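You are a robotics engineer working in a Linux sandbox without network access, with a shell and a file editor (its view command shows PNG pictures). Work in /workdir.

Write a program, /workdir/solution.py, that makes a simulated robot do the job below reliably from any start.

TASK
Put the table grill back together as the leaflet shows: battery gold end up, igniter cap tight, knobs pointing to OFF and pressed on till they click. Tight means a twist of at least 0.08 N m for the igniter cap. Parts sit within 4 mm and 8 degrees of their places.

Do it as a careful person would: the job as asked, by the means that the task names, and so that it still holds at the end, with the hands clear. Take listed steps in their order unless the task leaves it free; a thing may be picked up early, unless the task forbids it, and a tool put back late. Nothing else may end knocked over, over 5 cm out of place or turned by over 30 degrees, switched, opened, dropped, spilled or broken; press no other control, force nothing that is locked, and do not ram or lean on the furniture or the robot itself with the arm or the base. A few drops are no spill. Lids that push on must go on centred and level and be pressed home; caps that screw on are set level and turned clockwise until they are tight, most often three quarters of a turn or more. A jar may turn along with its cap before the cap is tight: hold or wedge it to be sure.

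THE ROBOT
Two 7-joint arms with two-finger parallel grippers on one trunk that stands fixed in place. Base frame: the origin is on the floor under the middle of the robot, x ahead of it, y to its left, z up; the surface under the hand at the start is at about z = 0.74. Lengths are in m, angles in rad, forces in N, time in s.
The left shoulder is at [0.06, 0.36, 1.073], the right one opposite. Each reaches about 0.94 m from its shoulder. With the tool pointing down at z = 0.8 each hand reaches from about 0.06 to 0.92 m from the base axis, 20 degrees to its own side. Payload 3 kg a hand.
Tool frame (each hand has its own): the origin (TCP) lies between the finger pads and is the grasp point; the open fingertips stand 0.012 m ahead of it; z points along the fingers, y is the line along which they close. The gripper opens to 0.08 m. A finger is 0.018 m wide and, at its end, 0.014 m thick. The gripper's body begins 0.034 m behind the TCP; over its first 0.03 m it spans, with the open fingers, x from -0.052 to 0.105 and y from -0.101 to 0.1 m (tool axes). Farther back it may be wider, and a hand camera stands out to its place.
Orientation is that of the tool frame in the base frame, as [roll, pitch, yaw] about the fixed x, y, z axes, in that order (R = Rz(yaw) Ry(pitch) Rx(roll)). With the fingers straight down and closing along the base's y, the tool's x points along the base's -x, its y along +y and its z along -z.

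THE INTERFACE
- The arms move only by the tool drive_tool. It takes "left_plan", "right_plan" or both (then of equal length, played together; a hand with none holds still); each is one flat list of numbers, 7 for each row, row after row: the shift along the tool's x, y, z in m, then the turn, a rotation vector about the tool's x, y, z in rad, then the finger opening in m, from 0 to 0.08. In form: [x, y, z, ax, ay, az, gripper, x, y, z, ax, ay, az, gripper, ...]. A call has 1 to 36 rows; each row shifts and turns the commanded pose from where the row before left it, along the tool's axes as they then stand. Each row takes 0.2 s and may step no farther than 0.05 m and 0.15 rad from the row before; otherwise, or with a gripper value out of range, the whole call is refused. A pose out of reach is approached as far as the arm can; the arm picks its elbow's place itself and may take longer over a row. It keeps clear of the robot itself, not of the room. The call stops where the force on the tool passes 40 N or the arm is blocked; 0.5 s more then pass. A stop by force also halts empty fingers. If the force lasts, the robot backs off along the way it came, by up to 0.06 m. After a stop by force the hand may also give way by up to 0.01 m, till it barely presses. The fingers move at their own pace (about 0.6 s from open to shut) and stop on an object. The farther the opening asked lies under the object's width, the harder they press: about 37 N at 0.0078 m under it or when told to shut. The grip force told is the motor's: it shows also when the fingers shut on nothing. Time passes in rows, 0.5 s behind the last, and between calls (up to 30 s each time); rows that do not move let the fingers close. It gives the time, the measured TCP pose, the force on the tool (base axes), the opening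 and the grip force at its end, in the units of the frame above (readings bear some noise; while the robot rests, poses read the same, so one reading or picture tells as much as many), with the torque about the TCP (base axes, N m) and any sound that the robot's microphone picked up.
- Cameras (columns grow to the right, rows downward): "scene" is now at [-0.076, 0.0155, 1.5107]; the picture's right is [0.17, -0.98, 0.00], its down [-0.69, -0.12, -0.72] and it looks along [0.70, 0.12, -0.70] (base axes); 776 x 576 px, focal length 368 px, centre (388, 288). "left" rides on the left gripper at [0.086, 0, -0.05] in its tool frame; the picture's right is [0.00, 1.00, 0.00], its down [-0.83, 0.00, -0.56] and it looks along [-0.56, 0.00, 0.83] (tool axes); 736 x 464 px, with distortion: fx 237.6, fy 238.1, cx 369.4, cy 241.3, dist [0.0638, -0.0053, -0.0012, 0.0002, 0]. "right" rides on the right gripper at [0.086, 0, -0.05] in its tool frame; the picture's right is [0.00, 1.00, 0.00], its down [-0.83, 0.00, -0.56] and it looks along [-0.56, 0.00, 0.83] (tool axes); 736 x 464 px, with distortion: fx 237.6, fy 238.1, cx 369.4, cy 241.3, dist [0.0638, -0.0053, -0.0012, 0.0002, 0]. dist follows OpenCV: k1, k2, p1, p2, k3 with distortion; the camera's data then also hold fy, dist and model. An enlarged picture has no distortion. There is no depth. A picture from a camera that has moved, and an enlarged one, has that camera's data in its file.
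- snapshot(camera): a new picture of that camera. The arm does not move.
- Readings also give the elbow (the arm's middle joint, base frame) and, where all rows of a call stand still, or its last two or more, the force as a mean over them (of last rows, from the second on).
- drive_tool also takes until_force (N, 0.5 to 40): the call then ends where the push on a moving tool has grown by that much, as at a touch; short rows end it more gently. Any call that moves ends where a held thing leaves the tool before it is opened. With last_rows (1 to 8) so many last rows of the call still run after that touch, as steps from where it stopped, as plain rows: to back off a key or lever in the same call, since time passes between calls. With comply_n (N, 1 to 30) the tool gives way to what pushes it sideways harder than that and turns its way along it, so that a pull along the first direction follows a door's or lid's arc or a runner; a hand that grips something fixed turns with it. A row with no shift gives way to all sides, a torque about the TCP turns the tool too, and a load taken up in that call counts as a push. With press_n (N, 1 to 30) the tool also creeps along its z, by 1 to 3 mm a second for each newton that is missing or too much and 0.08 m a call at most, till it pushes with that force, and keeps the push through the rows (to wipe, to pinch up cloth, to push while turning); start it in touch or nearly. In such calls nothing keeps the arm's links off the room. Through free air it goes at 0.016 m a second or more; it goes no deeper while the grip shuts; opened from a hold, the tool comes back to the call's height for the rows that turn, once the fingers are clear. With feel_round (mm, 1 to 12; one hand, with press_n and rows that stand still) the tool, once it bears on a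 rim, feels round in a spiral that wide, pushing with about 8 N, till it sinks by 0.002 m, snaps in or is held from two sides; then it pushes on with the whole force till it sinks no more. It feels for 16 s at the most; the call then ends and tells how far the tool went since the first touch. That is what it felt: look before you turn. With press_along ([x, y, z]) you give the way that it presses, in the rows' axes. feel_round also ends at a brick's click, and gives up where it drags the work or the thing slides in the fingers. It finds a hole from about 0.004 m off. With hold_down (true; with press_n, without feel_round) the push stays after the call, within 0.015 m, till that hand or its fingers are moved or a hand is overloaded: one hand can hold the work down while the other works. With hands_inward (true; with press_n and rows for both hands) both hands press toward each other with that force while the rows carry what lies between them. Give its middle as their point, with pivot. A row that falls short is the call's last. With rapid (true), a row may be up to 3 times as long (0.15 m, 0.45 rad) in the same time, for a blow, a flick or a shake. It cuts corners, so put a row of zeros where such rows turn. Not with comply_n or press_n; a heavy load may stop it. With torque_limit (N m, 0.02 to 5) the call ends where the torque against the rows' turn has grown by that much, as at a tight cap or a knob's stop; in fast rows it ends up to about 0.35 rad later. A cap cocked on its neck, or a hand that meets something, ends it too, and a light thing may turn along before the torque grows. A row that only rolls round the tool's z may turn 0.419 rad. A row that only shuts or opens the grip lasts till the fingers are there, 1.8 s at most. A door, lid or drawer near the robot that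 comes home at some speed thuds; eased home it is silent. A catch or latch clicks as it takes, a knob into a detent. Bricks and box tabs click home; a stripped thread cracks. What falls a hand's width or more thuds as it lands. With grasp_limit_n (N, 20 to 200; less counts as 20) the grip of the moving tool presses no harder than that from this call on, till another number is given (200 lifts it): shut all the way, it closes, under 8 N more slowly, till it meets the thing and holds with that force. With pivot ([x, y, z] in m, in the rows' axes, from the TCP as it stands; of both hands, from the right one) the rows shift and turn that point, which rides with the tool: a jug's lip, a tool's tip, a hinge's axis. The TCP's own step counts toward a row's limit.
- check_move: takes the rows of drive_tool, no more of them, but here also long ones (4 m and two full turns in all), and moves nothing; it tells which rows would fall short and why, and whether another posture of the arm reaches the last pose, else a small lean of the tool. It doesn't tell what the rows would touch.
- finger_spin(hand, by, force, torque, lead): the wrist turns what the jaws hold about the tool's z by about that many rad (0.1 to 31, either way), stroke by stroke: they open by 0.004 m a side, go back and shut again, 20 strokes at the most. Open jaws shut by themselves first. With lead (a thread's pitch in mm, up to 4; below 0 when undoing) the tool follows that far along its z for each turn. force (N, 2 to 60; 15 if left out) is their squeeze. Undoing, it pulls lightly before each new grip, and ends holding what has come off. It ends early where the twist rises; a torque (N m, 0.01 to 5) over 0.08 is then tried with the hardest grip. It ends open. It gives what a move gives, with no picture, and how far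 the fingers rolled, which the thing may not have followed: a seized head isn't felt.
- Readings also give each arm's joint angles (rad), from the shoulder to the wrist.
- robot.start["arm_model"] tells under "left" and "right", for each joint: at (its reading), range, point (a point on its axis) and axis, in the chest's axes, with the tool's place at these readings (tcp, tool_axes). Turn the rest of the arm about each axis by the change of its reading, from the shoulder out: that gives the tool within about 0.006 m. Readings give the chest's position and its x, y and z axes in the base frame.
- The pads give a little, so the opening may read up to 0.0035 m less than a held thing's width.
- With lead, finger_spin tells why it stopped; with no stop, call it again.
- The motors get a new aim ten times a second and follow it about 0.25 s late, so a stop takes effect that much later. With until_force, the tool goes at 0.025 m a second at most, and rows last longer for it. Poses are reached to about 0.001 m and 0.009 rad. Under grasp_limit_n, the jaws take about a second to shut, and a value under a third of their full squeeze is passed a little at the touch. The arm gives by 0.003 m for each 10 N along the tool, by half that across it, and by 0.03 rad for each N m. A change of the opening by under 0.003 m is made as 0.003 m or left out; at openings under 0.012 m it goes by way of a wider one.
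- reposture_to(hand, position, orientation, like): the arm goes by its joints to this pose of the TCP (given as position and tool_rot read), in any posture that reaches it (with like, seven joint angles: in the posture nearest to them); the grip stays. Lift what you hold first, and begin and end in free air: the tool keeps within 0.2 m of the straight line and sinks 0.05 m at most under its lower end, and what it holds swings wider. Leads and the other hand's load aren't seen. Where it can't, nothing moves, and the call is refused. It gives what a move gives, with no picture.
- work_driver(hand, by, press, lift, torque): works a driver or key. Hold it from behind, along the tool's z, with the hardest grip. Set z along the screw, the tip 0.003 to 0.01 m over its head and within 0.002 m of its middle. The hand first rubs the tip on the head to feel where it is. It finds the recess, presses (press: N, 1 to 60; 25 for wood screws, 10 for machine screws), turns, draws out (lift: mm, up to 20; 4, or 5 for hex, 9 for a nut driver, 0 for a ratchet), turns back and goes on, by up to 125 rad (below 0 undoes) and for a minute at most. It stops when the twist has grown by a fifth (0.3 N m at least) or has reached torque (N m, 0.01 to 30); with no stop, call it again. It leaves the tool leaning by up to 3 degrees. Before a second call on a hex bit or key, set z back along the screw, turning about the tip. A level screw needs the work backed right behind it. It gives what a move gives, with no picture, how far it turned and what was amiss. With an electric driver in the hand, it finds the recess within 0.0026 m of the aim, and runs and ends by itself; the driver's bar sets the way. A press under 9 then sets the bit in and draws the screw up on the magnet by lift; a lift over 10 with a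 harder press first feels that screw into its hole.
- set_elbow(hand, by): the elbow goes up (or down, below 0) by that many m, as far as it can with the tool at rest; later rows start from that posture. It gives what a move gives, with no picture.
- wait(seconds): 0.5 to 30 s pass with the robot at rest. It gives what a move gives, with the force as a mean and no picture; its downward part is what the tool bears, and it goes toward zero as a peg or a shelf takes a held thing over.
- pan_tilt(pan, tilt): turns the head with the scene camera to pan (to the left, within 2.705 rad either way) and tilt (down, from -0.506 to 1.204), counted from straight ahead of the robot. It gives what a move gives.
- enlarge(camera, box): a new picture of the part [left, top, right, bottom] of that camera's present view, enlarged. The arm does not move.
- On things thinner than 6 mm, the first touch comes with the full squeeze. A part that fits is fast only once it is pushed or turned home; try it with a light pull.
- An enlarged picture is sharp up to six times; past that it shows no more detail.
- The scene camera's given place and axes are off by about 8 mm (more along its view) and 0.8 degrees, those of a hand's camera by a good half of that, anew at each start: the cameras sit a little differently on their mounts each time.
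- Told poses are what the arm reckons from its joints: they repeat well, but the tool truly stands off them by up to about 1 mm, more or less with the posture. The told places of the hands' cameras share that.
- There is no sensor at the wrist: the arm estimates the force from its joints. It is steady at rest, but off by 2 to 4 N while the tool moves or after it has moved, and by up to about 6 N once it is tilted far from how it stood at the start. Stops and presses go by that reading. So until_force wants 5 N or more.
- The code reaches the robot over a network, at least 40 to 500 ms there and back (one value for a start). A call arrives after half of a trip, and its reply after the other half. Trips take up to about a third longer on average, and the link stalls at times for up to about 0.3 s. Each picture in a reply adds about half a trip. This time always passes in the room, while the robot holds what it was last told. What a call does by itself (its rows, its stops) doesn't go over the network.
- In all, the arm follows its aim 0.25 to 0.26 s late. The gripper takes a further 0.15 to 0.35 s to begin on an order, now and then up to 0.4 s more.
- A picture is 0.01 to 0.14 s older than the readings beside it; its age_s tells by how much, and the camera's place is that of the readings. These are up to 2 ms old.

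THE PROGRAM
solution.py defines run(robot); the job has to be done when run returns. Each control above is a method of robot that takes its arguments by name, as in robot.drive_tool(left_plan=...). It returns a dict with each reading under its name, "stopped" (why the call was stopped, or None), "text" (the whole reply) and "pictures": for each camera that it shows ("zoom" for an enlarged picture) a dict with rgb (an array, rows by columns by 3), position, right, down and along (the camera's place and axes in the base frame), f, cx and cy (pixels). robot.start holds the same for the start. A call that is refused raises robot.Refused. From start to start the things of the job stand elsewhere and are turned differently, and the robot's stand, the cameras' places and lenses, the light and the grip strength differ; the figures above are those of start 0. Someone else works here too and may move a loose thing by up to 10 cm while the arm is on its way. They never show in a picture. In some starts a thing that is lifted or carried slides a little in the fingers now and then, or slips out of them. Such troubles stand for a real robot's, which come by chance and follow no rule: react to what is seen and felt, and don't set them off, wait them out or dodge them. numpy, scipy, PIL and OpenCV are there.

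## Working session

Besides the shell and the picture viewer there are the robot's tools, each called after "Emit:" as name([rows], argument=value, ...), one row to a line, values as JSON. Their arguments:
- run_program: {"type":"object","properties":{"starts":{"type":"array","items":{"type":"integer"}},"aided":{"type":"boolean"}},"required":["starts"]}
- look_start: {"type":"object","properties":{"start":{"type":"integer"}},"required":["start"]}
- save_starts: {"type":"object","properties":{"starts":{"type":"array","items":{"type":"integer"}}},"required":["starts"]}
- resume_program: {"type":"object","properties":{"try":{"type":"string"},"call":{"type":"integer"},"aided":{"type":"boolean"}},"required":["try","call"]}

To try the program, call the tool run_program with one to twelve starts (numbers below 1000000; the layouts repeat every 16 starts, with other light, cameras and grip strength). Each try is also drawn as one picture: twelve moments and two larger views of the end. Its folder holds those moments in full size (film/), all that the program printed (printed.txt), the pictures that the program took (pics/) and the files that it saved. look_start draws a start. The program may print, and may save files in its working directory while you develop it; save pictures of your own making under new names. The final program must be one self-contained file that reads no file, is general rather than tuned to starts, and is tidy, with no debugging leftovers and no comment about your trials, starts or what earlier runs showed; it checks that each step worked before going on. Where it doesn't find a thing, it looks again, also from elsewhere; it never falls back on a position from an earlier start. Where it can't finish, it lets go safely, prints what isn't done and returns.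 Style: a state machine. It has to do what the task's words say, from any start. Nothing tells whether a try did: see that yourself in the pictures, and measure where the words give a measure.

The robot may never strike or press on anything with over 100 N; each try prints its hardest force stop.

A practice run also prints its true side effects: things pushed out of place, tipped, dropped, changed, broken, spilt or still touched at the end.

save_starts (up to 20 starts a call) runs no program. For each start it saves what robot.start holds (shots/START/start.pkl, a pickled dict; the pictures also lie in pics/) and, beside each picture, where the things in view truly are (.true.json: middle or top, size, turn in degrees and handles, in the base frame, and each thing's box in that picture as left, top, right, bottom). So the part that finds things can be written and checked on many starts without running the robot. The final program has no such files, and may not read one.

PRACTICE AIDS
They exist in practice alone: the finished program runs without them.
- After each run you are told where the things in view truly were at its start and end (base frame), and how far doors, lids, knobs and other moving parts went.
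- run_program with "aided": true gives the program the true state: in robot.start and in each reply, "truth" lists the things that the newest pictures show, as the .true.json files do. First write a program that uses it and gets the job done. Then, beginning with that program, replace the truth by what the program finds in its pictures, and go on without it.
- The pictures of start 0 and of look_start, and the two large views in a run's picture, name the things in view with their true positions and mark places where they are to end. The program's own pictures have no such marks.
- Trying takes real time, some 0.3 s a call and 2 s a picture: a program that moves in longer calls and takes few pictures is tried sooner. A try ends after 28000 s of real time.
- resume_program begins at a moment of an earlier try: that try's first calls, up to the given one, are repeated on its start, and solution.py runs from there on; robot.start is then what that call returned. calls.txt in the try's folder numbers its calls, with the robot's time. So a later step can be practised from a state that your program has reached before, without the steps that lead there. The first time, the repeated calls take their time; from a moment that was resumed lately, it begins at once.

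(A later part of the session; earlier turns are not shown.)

```bash
cd /workdir && cat src/20_shapes.py src/30_vision.py src/35_finder.py
```

```text
# ---------------------------------------------------------------- the grill, its parts and the hand

PANEL_X, STEM_Y, BAY_X, BAY_Y, POCKET = -85.8, 76.0, 38.0, 56.6, 38.47


def chamfered(x0, x1, y0, y1, z0, z1, dx=0.0, dy=0.0, traced="all"):
    """A wall whose top is cut back by dx at the side x1 and by dy at the side y1."""
    cut_x, cut_y = x1 - math.copysign(dx, x1 - x0), y1 - math.copysign(dy, y1 - y0)
    return Solid([oblong(abs(x - x0), abs(y - y0), z, (x0 + x) / 2, (y0 + y) / 2)
                  for x, y, z in ((x1, y1, z0), (x1, y1, z1 - 3), (cut_x, cut_y, z1))], STEEL, traced)


def grill_shape():
    """The origin lies on the table under the middle; x points to the back, where OFF is."""
    solids = [box(-121.5, -46, -115.2, 115.2, 10, 59.6, traced="top"),
              box(-46, 122, -115.9, 115.9, 10, 28, traced="none"),
              box(-11, 87, -21.3, 21.3, 28, 31.9, traced="top"),
              post([(11, 59.8), (11, 71.8)], BLACK, x=PANEL_X),
              post([(9.1, 71.8), (9.1, 72)], BLACK, "top", x=PANEL_X)]
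    for side in (1, -1):
        y = side * STEM_Y
        solids += [chamfered(-46, 122, side * 115.9, side * 111.9, 28, 97, dy=1.7, traced="top"),
                   post([(8, 59.6), (8, 61)], BLACK, "top", PANEL_X, y),
                   post([(3.1, 61), (3.1, 69.6), (2.05, 71.6)], GOLD, "outline", PANEL_X, y, 16),
                   Solid([[[-68.5, y, z], [-63, y - 2.6, z], [-63, y + 2.6, z]] for z in (59.6, 59.9)], RED, "top")]
    for outer, wall, edge, notch in ((-46, -42, -31.9, 10.75), (122, 118, 107.9, 5.85)):
        solids += [chamfered(outer, wall, -115.9, 115.9, 28, 97, dx=1.7, traced="top"),
                   box(wall, edge, -17.9, 17.9, 82.1, 87.5), box(wall, edge, -1.4, 1.4, 87.5, 96, traced="none")]
        for side in (1, -1):
            solids += [box(wall, edge, side * 93.9, side * 111.9, 82.1, 87.5)]
            solids += [chamfered(wall, edge, side * y0, side * y1, 28, top, dy=2) for y0, y1, top in (
                (26.7, 30.6, 62.5), (86.6, 82.6, 62.5), (30.6, BAY_Y - notch, 54.6), (82.6, BAY_Y + notch, 54.6))]
    return Shape(solids, 2.0)


def tray_shape():
    solids = [box(-78.5, 78.5, -25, 25, 0, 4, BLUE, "outline")]
    solids += [box(-78.5, 78.5, side * 21.7, side * 25, 4, 11.7, BLUE) for side in (1, -1)]
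    return Shape(solids + [box(k * POCKET - 1.55, k * POCKET + 1.55, -21.7, 21.7, 4, 11.7, BLUE) for k in range(-2, 3)])


def briquette_shape():
    body = Solid([oblong(30, 37.5, 0), oblong(33, 40.8, 3.3), oblong(33, 40.8, 17.2), oblong(18.3, 24.5, 23.5)], BEIGE)
    return Shape([body] + [post([(1.8, 23.5), (1.8, 23.7)], BLACK, "top", x, y, 12)
                           for x in (4, -4) for y in (6, -6)], 1.0)


def grate_shape():
    """The handle is on the side -y."""
    solids = [box(-35, 35, -51.2, -45.8, 19.4, 33.4)]
    for end in (1, -1):
        solids += [box(end * 71.6, end * 78.4, -53.8, 53.8, 0, 5.8),
                   box(end * 30, end * 35, -51.2, -45.8, 6, 19.4, traced="none")]
    return Shape(solids + [rod([(1.8, -72), (1.8, 72)], (k - 3.5) * 13.86, 5.1, 12, 0.3) for k in range(8)])


GRILL_SHAPE, TRAY_SHAPE, BRIQUETTE_SHAPE, GRATE_SHAPE = grill_shape(), tray_shape(), briquette_shape(), grate_shape()
LEAFLET_SHAPE = Shape([Solid([oblong(1, 420, 3), oblong(1, 420, 257, 159)], STEEL, "outline")], 4.0)
CUP_SHAPE = Shape([Solid([oblong(89.7, 35.8, z, corner=4.4) for z in (0, 21.6)], traced="top")])
BURNER_SHAPE = Shape([box(-78.3, -56.6, -9.7, 9.7, 0, 20.6, GOLD), box(65.5, 78.4, -4.8, 4.8, 0, 14.6),
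                      rod([(8.9, -56.6), (8.9, 60.5), (6.8, 65.5)], 0, 11.9, 24, 0.6)])
BATTERY_SHAPE = Shape([post([(7, 0), (7, 34.2)], GREEN, "outline"), post([(7, 34.5), (7, 49.2)], GOLD),
                       post([(2.6, 49.2), (2.6, 50.7)], count=16)], 1.0)
HOLDER_SHAPE = Shape([box(-22.4, 22.4, -22.4, 22.4, 0, 19.7, WOOD)])
CAP_SHAPE = Shape([post([(15.45, 0), (15.45, 25.8), (14, 28.9)], BLACK), post([(9, 29.1), (8.55, 32)], RED)], 1.0)
KNOB_SHAPE = Shape([post([(17, 0), (17, 11.6)], BLACK), box(1.9, 15.3, -2.15, 2.15, 27.2, 27.4, traced="top"),
                    Solid([oblong(31.4, 11, 11.6, corner=1), oblong(31.4, 11, 26.2, corner=1),
                           oblong(29.4, 9, 27.2, corner=0.3)], BLACK, "outline")], 1.0)


@functools.cache
def hand_shape(opening):
    """The palm and the fingers at an opening (mm), in the tool's axes. Only the black pads are traced."""
    solids = [Solid([oblong(37, 200, -34), oblong(43, 203, -40), oblong(64, 204, -100)], traced="none")]
    for side in (1, -1):
        for colour, rings in ((BLACK, [(17.4, 0, 9.4, 9.9), (17.4, 0, 9.4, -5.3)]),
                              (STEEL, [(16.4, 9.9, 14, 9.9), (16.4, 9.9, 15.5, -5)]),
                              (STEEL, [(17.4, 8.2, 15.5, -5), (21, 17, 26, -23)]),
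                              (STEEL, [(21, 17, 26, -23), (21, 17, 26, -34)])):
            solids.append(Solid([oblong(width, outer - inner, z, 0, side * (opening + inner + outer) / 2)
                                 for width, inner, outer, z in rings], colour, "all" if colour == BLACK else "none"))
    return Shape(solids, 1.0)


@functools.cache
def hand_hull(opening):
    """Points, with normals, on the room that the hand needs at an opening (mm)."""
    camera = [(95, -43), (113, -69), (87, -88), (68, -60)]
    finger = [(17.6, 0, 14.2, 13.4), (21, 4, 25.4, -23), (21, 4, 26, -34)]
    parts = [Solid([oblong(width, outer - inner, z, 0, side * (opening + inner + outer) / 2)
                    for width, inner, outer, z in finger]).surface(3 * MM) for side in (1, -1)]
    parts += [solid.surface(6 * MM) for solid in (
        Solid([oblong(38, 203, -32.3), oblong(46, 206, -40), oblong(68, 208, -100)]), box(-55, -26, -21, 21, -82, -43),
        box(25, 80, -12, 12, -90, -64), Solid([[[x, y, z] for x, z in camera] for y in (-16, 16)]))]
    parts.append(post([(50, -100), (95, -118), (95, -165)], count=16).surface(15 * MM))
    return tuple(map(np.vstack, zip(*parts)))

# ---------------------------------------------------------------- pictures

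class View:
    """An enlarged picture (they have no distortion) and the pose of its camera."""

    def __init__(self, picture, mount=np.eye(4)):
        self.rgb = np.asarray(picture["rgb"])
        self.f, self.centre = picture["f"], np.array([picture["cx"], picture["cy"]]) - 0.5
        self.size = np.array(self.rgb.shape[1::-1])
        self.told = camera_pose(picture)
        self.pose = self.told @ mount
        self.tone = cv2.GaussianBlur(np.log(self.rgb.astype(np.float32) + 25), (0, 0), 1.0)

    def edge_gaps(self):
        """For each of eight directions, how far each pixel lies from an edge that faces that way."""
        dx, dy = (cv2.Sobel(self.tone, cv2.CV_32F, *order, scale=500) for order in ((1, 0), (0, 1)))
        strongest = (dx ** 2 + dy ** 2).argmax(2)[..., None]
        dx, dy = (np.take_along_axis(slope, strongest, 2)[..., 0] for slope in (dx, dy))
        edges = cv2.Canny(dx.astype(np.int16), dy.astype(np.int16), 50, 90, L2gradient=True) > 0
        sector = np.arctan2(dy, dx) * 8 / math.pi
        return np.array([cv2.distanceTransform(np.uint8(~edges | (np.abs((sector - k + 4) % 8 - 4) > 1.1)),
                                               cv2.DIST_L2, 3) for k in range(8)])

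    def project(self, points):
        local = apply(inv(self.pose), points)
        return self.centre + self.f * local[..., :2] / np.maximum(local[..., 2:], 1e-3)

    def inside(self, pixels, border=0):
        return ((pixels > border) & (pixels < self.size - 1 - border)).all(-1)

    def ground(self, pixels, z):
        """Where the rays through these pixels meet the height z."""
        pixels = np.atleast_2d(pixels)
        rays = np.c_[(pixels - self.centre) / self.f, np.ones(len(pixels))] @ self.pose[:3, :3].T
        return self.pose[:3, 3] + rays * ((z - self.pose[2, 3]) / np.minimum(rays[:, 2:], -1e-3))

    def scale(self, points):
        """Pixels per metre at a point, or at each of several."""
        return self.f / np.maximum(apply(inv(self.pose), points)[..., 2], 0.02)


def camera_pose(picture):
    pose = np.eye(4)
    pose[:3, :3] = Rotation.from_matrix(np.array([picture[k] for k in ("right", "down", "along")]).T).as_matrix()
    pose[:3, 3] = picture["position"]
    return pose


class Trace:
    """The visible edge samples of a shape in a view, to be matched with the picture's edges."""

    def __init__(self, view, shape, pose, blockers=(), most=900):
        self.view, eye = view, view.pose[:3, 3]
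        index = shape.seen_from(apply(inv(pose), eye))
        index = index[view.inside(view.project(apply(pose, shape.points[index])), 4)]
        for other, place in blockers:
            points = apply(inv(place) @ pose, shape.points[index])
            index = index[~other.hides(points, apply(inv(place), eye))]
        self.index = index[np.linspace(0, len(index) - 1, min(most, len(index))).astype(int)]
        self.points, self.along = shape.points[self.index], shape.along[self.index]
        self.scale = view.scale(apply(pose, self.points))

    def scan(self, pose, reach):
        """Contrast peaks across each edge, up to reach pixels to both sides."""
        self.pixels = self.view.project(apply(pose, self.points))
        tangent = unit(self.view.project(apply(pose, self.points + MM * self.along)) - self.pixels)
        self.normal = tangent[:, ::-1] * [1, -1]
        self.steps = np.arange(-math.ceil(reach) - 2, math.ceil(reach) + 3)
        profile = 0
        for slide in (-3, -1, 1, 3):
            spots = (self.pixels + slide * tangent)[:, None] + self.steps[:, None] * self.normal[:, None]
            profile = profile + cv2.remap(self.view.tone, spots.astype(np.float32), None, cv2.INTER_LINEAR,
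                                          borderMode=cv2.BORDER_REPLICATE) / 4
        slope = np.linalg.norm(np.gradient(profile, axis=1), axis=2)
        before, after = np.roll(slope, 1, 1), np.roll(slope, -1, 1)
        peak = (slope > before) & (slope >= after)
        peak[:, [0, -1]] = False
        self.fine = self.steps + np.where(peak, 0.5 * (after - before) / (2 * slope - before - after + 1e-9), 0)
        self.peaks = np.where(peak, slope ** 2 / (slope ** 2 + 0.035 ** 2), 0)

    def match(self, pose, reach):
        """Ties each sample to the likeliest edge of the picture within reach (m)."""
        reach = np.maximum(reach * self.scale, 2.0)[:, None]
        self.scan(pose, reach.max())
        best = (self.peaks * np.exp(-2 * (self.fine / reach) ** 2)).argmax(1)
        rows = np.arange(len(best))
        self.weight = self.peaks[rows, best]
        self.found = self.pixels + self.fine[rows, best][:, None] * self.normal

    def misses(self, pose):
        """How far (m) each sample lies from the edge that it is tied to."""
        return ((self.view.project(apply(pose, self.points)) - self.found) * self.normal).sum(1) / self.scale

    def support(self, pose):
        """The share of the samples that lie on a clear edge."""
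        limit = np.maximum(0.4 * MM, 1.2 / self.scale)
        self.match(pose, 2 * limit)
        return float(np.mean((np.abs(self.misses(pose)) < limit) & (self.weight > 0.2)))


def search(trace, pose, pivot, spans):
    """The best pose within some shifts and turns (spans, along the axes of the pivot frame), coarse to fine."""
    def moved(twist):
        return pivot @ nudge(twist) @ inv(pivot) @ pose

    view, free = trace.view, np.flatnonzero(spans)
    trace.scan(pose, 0)
    rates = np.array([view.project(apply(moved(1e-4 * axis), trace.points)) - trace.pixels
                      for axis in np.eye(6)[free]]) * spans[free, None, None] / 1e-4
    sweeps = np.sqrt(np.mean((rates * trace.normal).sum(2) ** 2, axis=1))
    step = finest = max(0.3 * MM * trace.scale.mean(), 0.8)
    while np.prod(2 * np.ceil(sweeps / step) + 1) > 12000:
        step *= 1.15
    counts = np.ceil(sweeps / step).astype(int)
    grid, cell = np.array(list(itertools.product(*[np.linspace(-1, 1, 2 * n + 1) for n in counts]))), 1 / counts
    sector = np.rint(np.arctan2(*trace.normal.T[::-1]) * 8 / math.pi).astype(int) % 8
    while True:
        u, v = (np.clip(trace.pixels[:, k] + grid @ rates[..., k] + 0.5, 0, view.size[k] - 1).astype(int)
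                for k in (0, 1))
        gaps = view.edge_gaps[sector, v, u] / (0.6 * step + 0.6 * finest)
        scores = np.exp(-0.5 * gaps ** 2).mean(1) - 0.01 * (grid ** 2).sum(1)
        grid = grid[np.argsort(-scores)[:40]]
        if step <= finest:
            return moved((grid[0] * spans[free]) @ np.eye(6)[free])
        step, cell = step / 2, cell / 2
        around = np.array(list(itertools.product((-1, 0, 1), repeat=len(free)))) * cell
        grid = np.unique((grid[:, None] + around).reshape(-1, len(free)).round(6), axis=0)


def fit(view, shape, guess, spans, slack=np.zeros(6), blockers=(), pivot=None):
    """Fits a shape to a picture. Returns the pose and the share of its edges that were found.

    spans are the shifts and turns that are searched; slack is the play left in the other directions.
    """
    spans, pose = np.array(spans, float), guess
    pivot = frame(apply(guess, shape.middle)) if pivot is None else pivot
    for part in (1, 0.2) if spans[3:].max() > 0.1 else (1,):
        trace = Trace(view, shape, pose, blockers, 300)
        if len(trace.index) < 25:
            return guess, 0.0
        pose = search(trace, pose, pose @ inv(guess) @ pivot, part * spans)
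    play = np.maximum(spans, slack)
    near = settle(view, shape, guess, guess, np.minimum(play, [MM] * 3 + [0.02] * 3), blockers, pivot)
    far = settle(view, shape, pose, guess, play, blockers, pivot)
    return far if far[1] > near[1] + 0.05 else near


def settle(view, shape, pose, guess, play, blockers, pivot):
    """Draws a pose onto the nearest edges, held to the guess by springs as soft as the play."""
    def moved(values):
        return pivot @ nudge(values @ np.diag(play)[play > 0]) @ inv(pivot) @ guess

    values = twist_of(inv(pivot) @ pose @ inv(guess) @ pivot)[play > 0] / play[play > 0]
    trace = Trace(view, shape, pose, blockers)
    if len(trace.index) < 25:
        return pose, 0.0
    for reach in (1.4 * MM, 0.9 * MM, 0.6 * MM):
        trace.match(pose, reach)
        blur, springs = np.maximum(reach / 4, 0.6 / trace.scale), np.eye(len(values))
        for _ in range(4):
            misses = trace.misses(pose)
            rates = np.array([trace.misses(moved(values + 0.01 * axis)) - misses for axis in springs]) / 0.01
            pulls = rates * trace.weight / (1 + (misses / blur) ** 2) / (4 * blur) ** 2
            values = values - np.linalg.solve(pulls @ rates.T + springs, pulls @ misses + values)
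            pose = moved(values)
    return pose, trace.support(pose)


# ---------------------------------------------------------------- spotting things by their colours

# Logarithms of red / green, green / blue and green, less those of the table: the mean and the spread.
HUES = np.array([[[0.00, 0.00, -0.05], [0.08, 0.05, 0.45]],  # TABLE
                 [[-0.42, -0.13, 0.45], [0.08, 0.05, 0.42]],  # STEEL
                 [[-0.36, -0.01, 0.60], [0.07, 0.04, 0.35]],  # BEIGE
                 [[-0.60, -0.35, -0.45], [0.12, 0.07, 0.35]],  # BLUE
                 [[-0.33, -0.14, -0.85], [0.16, 0.06, 0.30]],  # BLACK
                 [[-0.05, 0.78, -0.10], [0.22, 0.20, 0.50]],  # GOLD
                 [[0.57, -0.07, -0.40], [0.18, 0.08, 0.35]],  # RED
                 [[-0.85, 0.22, -0.30], [0.20, 0.10, 0.35]],  # GREEN
                 [[-0.17, 0.22, 0.00], [0.08, 0.06, 0.35]]], np.float32)  # WOOD


def hues_of(rgb):
    tone = np.log(rgb.astype(np.float32) + 12)
    return np.dstack([tone[..., 0] - tone[..., 1], tone[..., 1] - tone[..., 2], tone[..., 1]])


class Chart:
    """A reduced copy of a view, with the odds of each colour at each pixel."""

    def __init__(self, view, zoom=0.5):
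        self.view, self.zoom = view, zoom
        hues = hues_of(cv2.resize(view.rgb, None, fx=zoom, fy=zoom, interpolation=cv2.INTER_AREA))
        wood = (np.abs(hues[..., 0] - 0.48) < 0.2) & (np.abs(hues[..., 1] - 0.14) < 0.17)
        hues -= np.median(hues[wood], axis=0) if wood.mean() > 0.03 else (0.45, 0.15, 4.6)
        odds = np.array([(1 + (((hues - mean) / spread) ** 2).sum(2) / 6) ** -5 for mean, spread in HUES])
        self.odds = odds / (odds.sum(0) + 2e-5)
        self.open = np.ones(hues.shape[:2], np.float32)

    def project(self, points):
        return (self.view.project(points) + 0.5) * self.zoom - 0.5

    def ground(self, pixels, z):
        return self.view.ground((np.asarray(pixels) + 0.5) / self.zoom - 0.5, z)

    def paint(self, canvas, shape, pose, corner=(0, 0)):
        eye = apply(inv(pose), self.view.pose[:3, 3])
        for solid in sorted(shape.solids, key=lambda solid: -np.linalg.norm(solid.middle - eye) - solid.radius):
            pixels = np.clip(self.project(apply(pose, solid.corners)) - corner, -9999, 9999)
            cv2.fillConvexPoly(canvas, cv2.convexHull(np.int32(8 * pixels)), solid.colour, shift=3)
        return canvas

    def cover(self, shape, pose, rim=2):
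        """Marks the pixels of a known thing as explained."""
        drawn = self.paint(np.zeros(self.open.shape, np.uint8), shape, pose)
        self.open[cv2.dilate(drawn, None, iterations=rim) > 0] = 0

    def confine(self, outline):
        """Marks all pixels beyond the table as explained."""
        rows, columns = np.indices(self.open.shape)
        places = self.ground(np.c_[columns.ravel(), rows.ravel()], TABLE_Z)[:, :2]
        for a, b in zip(outline, np.roll(outline, -1, 0)):
            across = (b - a)[::-1] * [1, -1]
            self.open *= ((places - a) @ across * ((outline.mean(0) - a) @ across) > 0).reshape(self.open.shape)

    def match(self, shape, pose, reach):
        """Shifts a pose by up to reach (m) to where the colours agree best. Returns it with its score."""
        middle = apply(pose, shape.middle)
        scale = self.view.scale(middle) * self.zoom
        rim, reach = max(2, round(4 * MM * scale)), round(reach * scale)
        pixels = self.project(apply(pose, shape.corners))
        low, high = np.floor(pixels.min(0)).astype(int) - rim, np.ceil(pixels.max(0)).astype(int) + rim
        if (high - low > 2 * self.view.size * self.zoom).any():
            return pose, 0.0
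        drawn = self.paint(np.zeros((high - low)[::-1], np.uint8), shape, pose, low)
        halo = (cv2.dilate(drawn, None, iterations=rim) > 0) & (drawn == 0)

        def under(layer, mask):
            window = cv2.warpAffine(layer * self.open, np.c_[np.eye(2), reach - low], tuple(high - low + 2 * reach))
            return cv2.matchTemplate(window, mask.astype(np.float32), cv2.TM_CCORR)

        def mean(layer, mask):
            return under(layer, mask) / (0.9 * under(1, mask) + 0.1 * mask.sum() + 1e-3)

        colours, areas = np.unique(drawn[drawn > 0], return_counts=True)
        scores = sum(share * mean(0.6 * self.odds[colour] + 0.4 * (1 - self.odds[TABLE]), drawn == colour)
                     for colour, share in zip(colours, np.sqrt(areas) / np.sqrt(areas).sum()))
        scores -= 0.7 * mean(0.6 * self.odds[colours[areas.argmax()]] + 0.4 * (1 - self.odds[TABLE]), halo)
        _, score, _, shift = cv2.minMaxLoc(scores)
        return shifted(pose, *self.ground(self.project(middle) + shift - reach, middle[2])[0] - middle), score

    def table_outline(self):
        """The table's top, as a polygon in the base frame."""
        mask = cv2.morphologyEx(np.uint8(self.odds[TABLE] > 0.7), cv2.MORPH_OPEN, np.ones((5, 5)))
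        contour = max(cv2.findContours(mask, cv2.RETR_EXTERNAL, cv2.CHAIN_APPROX_SIMPLE)[0], key=cv2.contourArea)
        corners = cv2.approxPolyDP(cv2.convexHull(contour), 1.5, True)[:, 0]
        top, underside = (np.float32(self.ground(corners, z)[:, :2]) for z in (TABLE_Z, TABLE_Z - 0.03))
        return cv2.intersectConvexConvex(top, underside)[1].reshape(-1, 2)


def within(outline, place):
    """How far a place lies inside a polygon."""
    return cv2.pointPolygonTest(outline, (float(place[0]), float(place[1])), True)


def identify(chart, kind, pixel, blockers, rests, spans):
    """The best pose of a kind whose spotting colour shows at a pixel: its worth, the pose, and its two scores."""
    points, _, colours = kind.shape.surface(6 * MM)
    mark = points[colours == kind.colour]
    reach = 0.3 * np.ptp(mark, axis=0).max() + 5 * MM
    pitch = min(0.35, 14 * MM / np.ptp(points, axis=0).max()) if kind.shape.high[2] < 0.08 else 0.2
    trials = []
    for rest in rests:
        sweep = 2 * math.pi / (kind.turns if abs(rest[2, 2]) > 0.99 else 1)
        for yaw in np.linspace(0, sweep, math.ceil(sweep / pitch), endpoint=False):
            pose = frame([0, 0, TABLE_Z], yaw) @ rest
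            anchor = apply(pose, mark.mean(0))
            trials.append(chart.match(kind.shape, shifted(pose, *chart.ground(pixel, anchor[2])[0] - anchor), reach))
    trials.sort(key=lambda trial: -trial[1])
    if trials[0][1] < 0.3:
        return 0.0, None, 0.0, 0.0

    def refined(pose, wide):
        turn = 0 if kind.turns > 4 and abs(pose[2, 2]) > 0.99 else pitch
        pose, support = fit(chart.view, kind.shape, pose, [*wide * np.array(spans), 0, 0, turn], blockers=blockers)
        score = chart.match(kind.shape, pose, 0)[1]
        return score + support, pose, score, support

    results = [refined(pose, 1) for pose, score in trials[:4] if score > trials[0][1] - 0.12]
    best = max(results, key=lambda result: result[0])[1]
    results += [refined(best @ frame(yaw=yaw), 2) for yaw in ((0, math.pi) if kind.turns == 1 else (0,))]
    return max(results, key=lambda result: result[0])


def spot(chart, wanted, known, outline, spans=(0.006, 0.006, 0), tipped=False):
    """Finds things of the wanted kinds (a list with repeats) among the unexplained pixels of a chart."""
    found, wanted = [], list(wanted)
    chart.confine(outline)
    for thing in known:
        chart.cover(thing.kind.shape, thing.pose)
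    scale = chart.view.scale(chart.view.ground(chart.view.size / 2, TABLE_Z)[0]) * chart.zoom
    for colour in (BLUE, GOLD, WOOD, BEIGE, BLACK, STEEL):
        untried = np.ones_like(chart.open)
        for _ in range(len(wanted) + 6):
            kinds = [kind for kind in dict.fromkeys(wanted) if kind.colour == colour]
            if not kinds:
                break
            size = min(min((kind.shape.high - kind.shape.low)[:2]) for kind in kinds) * scale
            density = cv2.GaussianBlur(chart.odds[colour] * chart.open, (0, 0), 0.3 * size) * untried
            _, peak, _, pixel = cv2.minMaxLoc(density)
            if peak < 0.2:
                break
            blockers = [(thing.kind.shape, thing.pose) for thing in known + found]
            results = {kind: identify(chart, kind, pixel, blockers, kind.rests if tipped else kind.rests[:1], spans)
                       for kind in kinds}
            kind = max(kinds, key=lambda kind: results[kind][0])
            worth, pose, score, support = results[kind]
            LOG.append((kind.name, round(peak, 2), round(score, 2), round(support, 2), pose is not None and pose[:2, 3].round(3).tolist()))  #DEV
            if worth < 1.2 or support < 0.6:
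                cv2.circle(untried, pixel, round(0.6 * size), 0, -1)
                continue
            chart.cover(kind.shape, pose)
            if chart.view.inside(chart.view.project(apply(pose, kind.shape.points))).mean() > 0.9:
                found.append(Thing(kind, pose))
                found[-1].log = LOG.pop()  #DEV
                wanted.remove(kind)
    return found
LOG=[]  #DEV
```

```bash
cd /workdir && cat src/40_planner.py src/50_robot.py
```

```text
# ---------------------------------------------------------------- reach and room

SIDES = {"left": 1, "right": -1}
FULL_REACH = 0.712  # from the shoulder to the wrist, just short of a straight arm
MARGINS = (2, 4, 7, 12, 25)  # mm of room to the side
CRAMPED = np.array([2.5, 1.0, 0.4, 0.1, 0.0])  # what it costs to have no more than that
DETOUR = 3.0  # what it costs to lay a part down on the way


def shoulder(hand):
    return np.array([0.06, 0.36 * SIDES[hand], 1.073])


def wrist(hand, tools):
    along = tools[:, :3, 2]
    line = tools[:, :3, 3] - 0.207 * along - shoulder(hand)
    return shoulder(hand) + line - 0.088 * unit(line - along * (line * along).sum(1, keepdims=True))


def stretch(hand, tools):
    return np.linalg.norm(wrist(hand, tools) - shoulder(hand), axis=1)


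def headings(hand, tools):
    """Which way the arm points, and how far the hand is turned against it, within the last joint's range."""
    line = tools[:, :3, 3] - shoulder(hand)
    bearing = np.arctan2(line[:, 1], line[:, 0]) - SIDES[hand] * math.pi / 4
    return bearing, wrap(np.arctan2(-tools[:, 0, 1], tools[:, 1, 1]) - bearing)


def reach_cost(hand, tools):
    """How awkward each pose, and the way straight up from it, is for the arm; infinite where it cannot get."""
    length = np.maximum(stretch(hand, tools), stretch(hand, frame([0, 0, 0.07]) @ tools))
    turn = np.abs(headings(hand, tools)[1])
    inline = (unit(wrist(hand, tools) - shoulder(hand)) * tools[:, :3, 2]).sum(1)
    cost = (np.maximum(length - 0.67, 0) / 0.04) ** 2 + 0.05 * turn + 3 * np.maximum(turn - 2.4, 0)
    cost += 8 * np.maximum(inline - 0.55, 0)
    return np.where((length < FULL_REACH) & (turn < 2.74) & (inline < 0.8), cost, np.inf)


class Relief:
    """How high things stand at each millimetre of the table, widened by each of the MARGINS."""

    CORNER, SIZE = np.array([0.3, -0.8]), np.array([1000, 1800])

    def __init__(self, things):
        heights = np.full(self.SIZE.prod(), TABLE_Z, np.float32)
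        for thing in things:
            points, normals, _ = thing.kind.shape.surface(2 * MM)
            points = apply(thing.pose, points[normals @ thing.pose[2, :3] > 0.02])
            np.maximum.at(heights, self.cells(points), np.float32(points[:, 2]))
        layers = [heights.reshape(self.SIZE)]
        for more in np.diff((0,) + MARGINS):
            layers.append(cv2.dilate(layers[-1], np.uint8(np.hypot(*np.ogrid[-more:more + 1, -more:more + 1])
                                                          < more + 0.3)))
        self.heights = cv2.merge(layers[1:]).reshape(-1, len(MARGINS))

    def cells(self, points):
        x, y = (np.clip((points[..., k] - self.CORNER[k]) / MM, 0, self.SIZE[k] - 1).astype(int) for k in (0, 1))
        return x * self.SIZE[1] + y

    def overlap(self, points):
        """How far each set of points would have to rise to be clear, for each margin."""
        return (self.heights[self.cells(points)] - np.float32(points[..., 2:])).max(-2)

    def rise(self, hull, poses):
        """The same for a body at poses that differ only by shifts and by turns about the vertical."""
        points = hull[0][hull[1] @ poses[0, 2, :3] < -0.02]
        return self.overlap(points @ poses[:, :3, :3].transpose(0, 2, 1) + poses[:, None, :3, 3])

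    def hand_rise(self, hand, tools, opening):
        under = np.vstack([circle(radius, -75, count=24) for radius in (20, 45, 70, 95, 120)]) * MM
        return np.maximum(self.rise(hand_hull(round(opening / MM)), tools),
                          self.overlap(wrist(hand, tools)[:, None] + under)[:, 3:4])


def route(hand, start, end, opening, relief, load=None):
    """Poses that lead up, across and down, clear of everything. load is a held shape and its pose in the tool."""
    def numbers(pose):
        _, roll, lean = Rotation.from_matrix(pose[:3, :3] @ FINGERS_DOWN).as_euler("ZXY")
        return np.r_[pose[:3, 3], sum(headings(hand, pose[None]))[0], roll, -lean]

    a, b = numbers(start), numbers(end)
    count = 2 + int(max(np.linalg.norm((b - a)[:3]) / 0.04, np.abs(b - a)[3:].sum() / 0.14))
    for _ in range(3):
        tools = np.array([tool_pose(row[:3], *row[3:]) for row in np.linspace(a, b, count)])
        inward = unit((shoulder(hand) - wrist(hand, tools)) * [1, 1, 0])
        tools[:, :3, 3] += inward * np.maximum(stretch(hand, tools) - FULL_REACH, 0)[:, None]
        cruise = TABLE_Z + 0.085
        for tool in tools[:, None]:
            rise = relief.hand_rise(hand, tool, opening)[0, -1]
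            if load:
                rise = max(rise, relief.rise(load[0].surface(6 * MM), tool @ load[1])[0, -1])
            cruise = max(cruise, tool[0, 2, 3] + rise + 0.018)
        if cruise < min(a[2], b[2]) + 2 * MM:
            break
        a[2], b[2] = max(a[2], cruise), max(b[2], cruise)
    return [tools[0], *tools, tools[-1], end]


# ---------------------------------------------------------------- choosing hands and grips

@dataclass
class Stand:
    """A way for a hand to hold a part that lies at a pose, raised as far as the hand needs."""
    cost: float
    pose: np.ndarray
    rise: float


@dataclass
class Move:
    thing: Thing
    hand: str
    grip: Grip
    pick: Stand
    place: Stand
    seat: Seat = None  # none where the part is only laid down elsewhere, to be taken anew

    @property
    def cost(self):
        return self.grip.cost + self.pick.cost + self.place.cost


def release_opening(grip):
    return max(grip.width + (4 if grip.width > 45 * MM else 6) * MM, 13 * MM)


def rate(relief, hand, grip, poses, opening, drop=0.0):
    """The cost of holding a part at each of the poses, and how far over it the hand has to stop."""
    tools = poses @ grip.pose
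    cost, rise = reach_cost(hand, tools), np.zeros(len(poses))
    near = np.flatnonzero(np.isfinite(cost))
    if len(near):
        rises = np.maximum(relief.hand_rise(hand, tools[near], opening), 0)
        costs = np.where(rises <= drop, CRAMPED + rises / (12 * MM), np.inf)
        cost[near] += costs.min(1)
        rise[near] = rises[np.arange(len(near)), costs.argmin(1)]
    return cost, rise


def stands(relief, kind, pose, placing=False):
    """The best Stand for each hand and grip that can take a part from a pose, or put it there."""
    poses, found = np.array(kind.likes(pose)), {}
    for hand, grip in itertools.product(SIDES, kind.grips):
        if pose[2, :3] @ grip.pose[:3, 2] < (-0.999 if placing and kind is CAP else -0.6):
            cost, rise = rate(relief, hand, grip, poses, *((release_opening(grip), kind.drop) if placing
                                                           else (grip.opening,)))
            best = cost.argmin()
            if np.isfinite(cost[best]):
                found[hand, grip] = Stand(cost[best], poses[best], rise[best])
    return found


def direct_move(thing, seat, picks, places):
    return min((Move(thing, *key, picks[key], places[key], seat) for key in picks if key in places),
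               key=lambda move: move.cost, default=None)


def shortlist(options):
    """The cheapest few of each family of grips."""
    families = {}
    for hand, grip in sorted(options, key=lambda key: key[1].cost + options[key].cost):
        family = hand, *np.rint(grip.pose[:3, 1]), round(2 * grip.pose[2, 0])
        families.setdefault(family, (hand, grip))
    return list(families.values())[:6]


def sole(kind, spacing):
    """Points all over the oblong that a part takes up on the table."""
    low, high = kind.shape.low / MM, kind.shape.high / MM
    return box(low[0], high[0], low[1], high[1], 1, 2).surface(spacing)


def free_poses(relief, outline, kind, yaws):
    """Upright poses on the table with room all round."""
    low, high = np.maximum(outline.min(0), Relief.CORNER), np.minimum(outline.max(0), [0.95, 1.0])
    places = [place for place in itertools.product(*map(np.arange, low, high, (0.015, 0.02)))
              if within(outline, place) > 0.02 + 0.5 * kind.shape.high[:2].max()]
    poses = np.tile([frame([0, 0, TABLE_Z], yaw) for yaw in yaws], (len(places), 1, 1))
    poses[:, :2, 3] = np.repeat(places, len(yaws), axis=0)
    return poses[relief.rise(sole(kind, 20 * MM), poses)[:, 3] < 0]


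def relay_move(relief, outline, thing, picks, places):
    """A move to a spot on the table from which the part can be taken as its seat needs. Returns it and its cost."""
    if not picks or not places:
        return None, np.inf
    kind, both = thing.kind, (picks, places)
    yaws = np.arange(24) * math.pi / 12
    poses = free_poses(relief, outline, kind, yaws[:24 // min(kind.turns, 2)])
    flips = [frame(yaw=yaw) for yaw in (0, math.pi)[:kind.turns]]
    keys = [list(itertools.product(shortlist(options), flips)) for options in both]

    def costs(how):
        return [np.array([options[hand, grip].cost + grip.cost + how(hand, grip, poses @ flip)
                          for (hand, grip), flip in some]) for options, some in zip(both, keys)]

    rough = sum(cost.min(0) for cost in costs(lambda hand, grip, poses: reach_cost(hand, poses @ grip.pose)))
    rough += np.linalg.norm(poses[:, :3, 3] - thing.pose[:3, 3], axis=1)
    order = np.argsort(rough)[:np.isfinite(rough).sum()]
    candidates, best = poses, (None, np.inf)
    for batch in np.array_split(order, len(order) // 200 + 1):
        if not len(batch) or rough[batch[0]] > best[1] - 0.5:
            break
        poses = candidates[batch]
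        down, up = costs(lambda hand, grip, poses: rate(relief, hand, grip, poses, grip.opening)[0])
        total = down.min(0) + up.min(0) + np.linalg.norm(poses[:, :3, 3] - thing.pose[:3, 3], axis=1)
        spot_number = total.argmin()
        if total[spot_number] < best[1]:
            key, flip = keys[0][down[:, spot_number].argmin()]
            best = Move(thing, *key, picks[key], Stand(0.0, poses[spot_number] @ flip, 0.0)), total[spot_number]
    return best


def touches(relief, thing):
    """The best ways, as hands and grips, to set shut fingertips on top of a part."""
    found = []
    for hand, top in itertools.product(SIDES, thing.kind.tops):
        top, costs = apply(thing.pose, np.array(top) * MM), {}
        bearing = math.atan2(*(top - shoulder(hand))[1::-1])
        for roll, lean, spin in itertools.product(range(-24, 25, 12), range(0, 31, 6), range(0, 360, 15)):
            tilt = math.hypot(roll, lean)
            tool = tool_pose(top, bearing, roll * DEG, lean * DEG) @ frame([0, 0, -TIP - 0.2 * tilt * MM], spin * DEG)
            touch = Grip(inv(thing.pose) @ tool, 0.0, 0.0, tilt / 10)
            costs[touch] = touch.cost + rate(relief, hand, touch, thing.pose[None], 0)[0][0]
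        found += [(hand, touch) for touch in sorted(costs, key=costs.get)[:40] if np.isfinite(costs[touch])]
    return found


def slide_move(relief, outline, thing):
    """A straight slide, under the shut fingertips, to where there is room to grip a part."""
    kind, lengths = thing.kind, np.arange(18) * 0.012
    tracks = []
    for bearing in np.arange(16) * math.pi / 8:
        poses = np.array([shifted(thing.pose, length * math.cos(bearing), length * math.sin(bearing))
                          for length in lengths])
        clear = relief.rise(sole(kind, 5 * MM), poses) < 0
        free = [number == 0 or clear[number, min(number - 1, 2)] and within(outline, pose[:3, 3]) > 0.07
                for number, pose in enumerate(poses)]
        tracks += [poses[:count] for count in range(3, (free + [False]).index(False) + 1)]
    if not tracks or tilt_of(thing.pose) > 0.1:
        return None
    ends = np.array([track[-1] for track in tracks])
    easy = sorted(kind.grips, key=lambda grip: grip.cost)[:16]
    after = np.min([grip.cost + rate(relief, hand, grip, ends @ flip, grip.opening)[0]
                    for hand, grip, flip in itertools.product(SIDES, easy, kind.likes(np.eye(4)))], axis=0)
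    after = 2 * after + [0.04 * len(track) for track in tracks]
    moves, ways = [], touches(relief, thing)
    for number in np.argsort(after)[:min(8, np.isfinite(after).sum())]:
        track = tracks[number]
        ahead = unit(apply(inv(track[0]), track[-1, :3, 3]))
        for hand, touch in ways:
            lever = touch.pose[:3, 3] * [1, 1, 0]
            swerve = (1.2 * np.linalg.norm(lever) - lever @ ahead) / 0.02
            moves.append(Move(thing, hand, touch, Stand(rate(relief, hand, touch, track, 0)[0].max(), track[0], 0.0),
                              Stand(after[number] + swerve, track[-1], 0.0)))
    return min((move for move in moves if np.isfinite(move.cost)), key=lambda move: move.cost, default=None)


def next_move(things, loose, outline, goals):
    """Picks the hardest of the seats (goals maps them to poses) and a move that brings a loose part nearer to it."""
    def cheapest(options):
        return min((stand.cost + grip.cost for (_, grip), stand in options.items()), default=np.inf)

    kind, relief = loose[0].kind, Relief([thing for thing in things if thing not in loose])
    options = {seat: places for seat, goal in goals.items() if (places := stands(relief, kind, goal, True))}
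    if not options:
        return None
    seat = max(options, key=lambda seat: cheapest(options[seat]))
    reliefs = {thing: Relief([other for other in things if other is not thing]) for thing in loose}
    picks = {thing: stands(reliefs[thing], kind, thing.pose) for thing in loose}
    direct = min(filter(None, (direct_move(thing, seat, picks[thing], options[seat]) for thing in loose)),
                 key=lambda move: move.cost, default=None)
    if direct and direct.cost < cheapest(options[seat]) + DETOUR:
        return direct
    for thing in sorted(loose, key=lambda thing: cheapest(picks[thing])):
        relay, cost = relay_move(reliefs[thing], outline, thing, picks[thing], options[seat])
        if direct and direct.cost < cost + DETOUR / 2:
            return direct
        if move := relay or slide_move(reliefs[thing], outline, thing):
            return move
    return None


# ---------------------------------------------------------------- the robot

class Trouble(Exception):
    """A step has not gone as it should."""


class Link:
    """The robot's controls, and its newest readings."""

    def __init__(self, robot):
        self.robot, self.readings = robot, robot.start

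    def call(self, control, **arguments):
        try:
            reply = getattr(self.robot, control)(**arguments)
        except self.robot.Refused as refusal:
            raise Trouble(f"{control} was refused: {refusal}") from None
        if "left_position" in reply:
            self.readings = reply
        return reply


class Camera:
    """mount is the step from where the robot says that the camera is to where it truly is."""

    def __init__(self, link, name, carrier=frame):
        self.link, self.name, self.carrier, self.mount = link, name, carrier, np.eye(4)
        self.lens = link.robot.start["pictures"][name]
        self.bracket = inv(carrier()) @ camera_pose(self.lens)

    def look(self, points, margin=0.0):
        """An enlarged picture of some points, with a margin (m) round them."""
        size = np.array(np.shape(self.lens["rgb"])[1::-1])
        local = apply(inv(self.carrier() @ self.bracket @ self.mount), points)
        rays = np.vstack([(local[:, :2] + shift) / np.maximum(local[:, 2:], 0.02) for shift in (margin, -margin)])
        spread = 1 + self.lens.get("dist", [0])[0] * (rays ** 2).sum(1, keepdims=True)
        pixels = np.clip(self.lens["f"] * rays * spread + [self.lens["cx"], self.lens["cy"]], 0, size)
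        half = size / 2 * max(*np.ptp(pixels, axis=0) / size, 0.2)
        middle = np.clip((pixels.min(0) + pixels.max(0)) / 2, half, size - half)
        reply = self.link.call("enlarge", camera=self.name, box=[round(v) for v in (*middle - half, *middle + half)])
        return View(reply["pictures"]["zoom"], self.mount)


class Hand:
    def __init__(self, link, name):
        self.link, self.name, self.opening = link, name, 0.08
        self.camera = Camera(link, name, lambda: self.pose)
        self.home = tool_pose([0.45, 0.52 * SIDES[name], 1.15])

    def reading(self, what):
        return self.link.readings[f"{self.name}_{what}"]

    @property
    def pose(self):
        return frame(self.reading("position"), *self.reading("tool_rot")[::-1])

    @property
    def width(self):
        return self.reading("gripper_width")

    @property
    def body(self):
        return hand_shape(round(self.width / MM)), self.pose

    def look(self, points, margin=0.0):
        self.link.call("wait", seconds=0.5)
        return self.camera.look(points, margin)

    def drive(self, rows, **options):
        """Plays rows, in as many calls as they need. Returns whether they ran to their end."""
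        for first in range(0, len(rows), 36):
            plan = {f"{self.name}_plan": [float(value) for row in rows[first:first + 36] for value in row]}
            if self.link.call("drive_tool", **plan, **options)["stopped"]:
                return False
        return True

    def move(self, *poses, step=0.04, turn=0.14, opening=None, **options):
        """Goes straight from pose to pose. A new opening holds from the first of them on."""
        here, rows = self.pose, []
        for pose in poses:
            twist = twist_of(inv(here) @ pose)
            count = max(1, math.ceil(max(np.divide(apart(here, pose), (step, turn)))))
            rows += [[*twist_of(inv(nudge(twist * k / count)) @ nudge(twist * (k + 1) / count)), self.opening]
                     for k in range(count)]
            here, self.opening = pose, self.opening if opening is None else opening
        return self.drive(rows, **options)

    def stay(self, rows=1, **options):
        return self.drive([[0] * 6 + [self.opening]] * rows, **options)

    def set_jaws(self, opening, **options):
        self.opening = min(opening, 0.08)
        self.stay(**options)

    def press(self, force, **options):
        """Pushes straight down. Returns whether that made something click."""
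        self.stay(10, press_n=force, press_along=[float(v) for v in -self.pose[2, :3]], **options)
        return any(sound in self.link.readings["text"].partition("heard:")[2] for sound in ("snap", "click"))

    def lift(self, height, step=0.015):
        return self.move(shifted(self.pose, z=height), step=step)

    def sink(self, target, *stages):
        """Moves over a pose and comes down by way of some heights above it, but stops at a touch."""
        ahead = [shifted(target, z=max(self.pose[2, 3] - target[2, 3], stages[0]))]
        for height in stages:
            if not self.move(*ahead, shifted(target, z=height), step=(5 if ahead else 2) * MM, until_force=8):
                return False
            ahead = []
        return True

    def travel(self, target, relief, opening=None, load=None):
        """Goes to a pose through free air. Returns whether it got there."""
        poses = route(self.name, self.pose, target, max(self.width, opening or 0), relief, load)
        self.move(*poses, opening=opening)
        distance, angle = apart(self.pose, target)
        return distance < 0.012 and angle < 0.05
```

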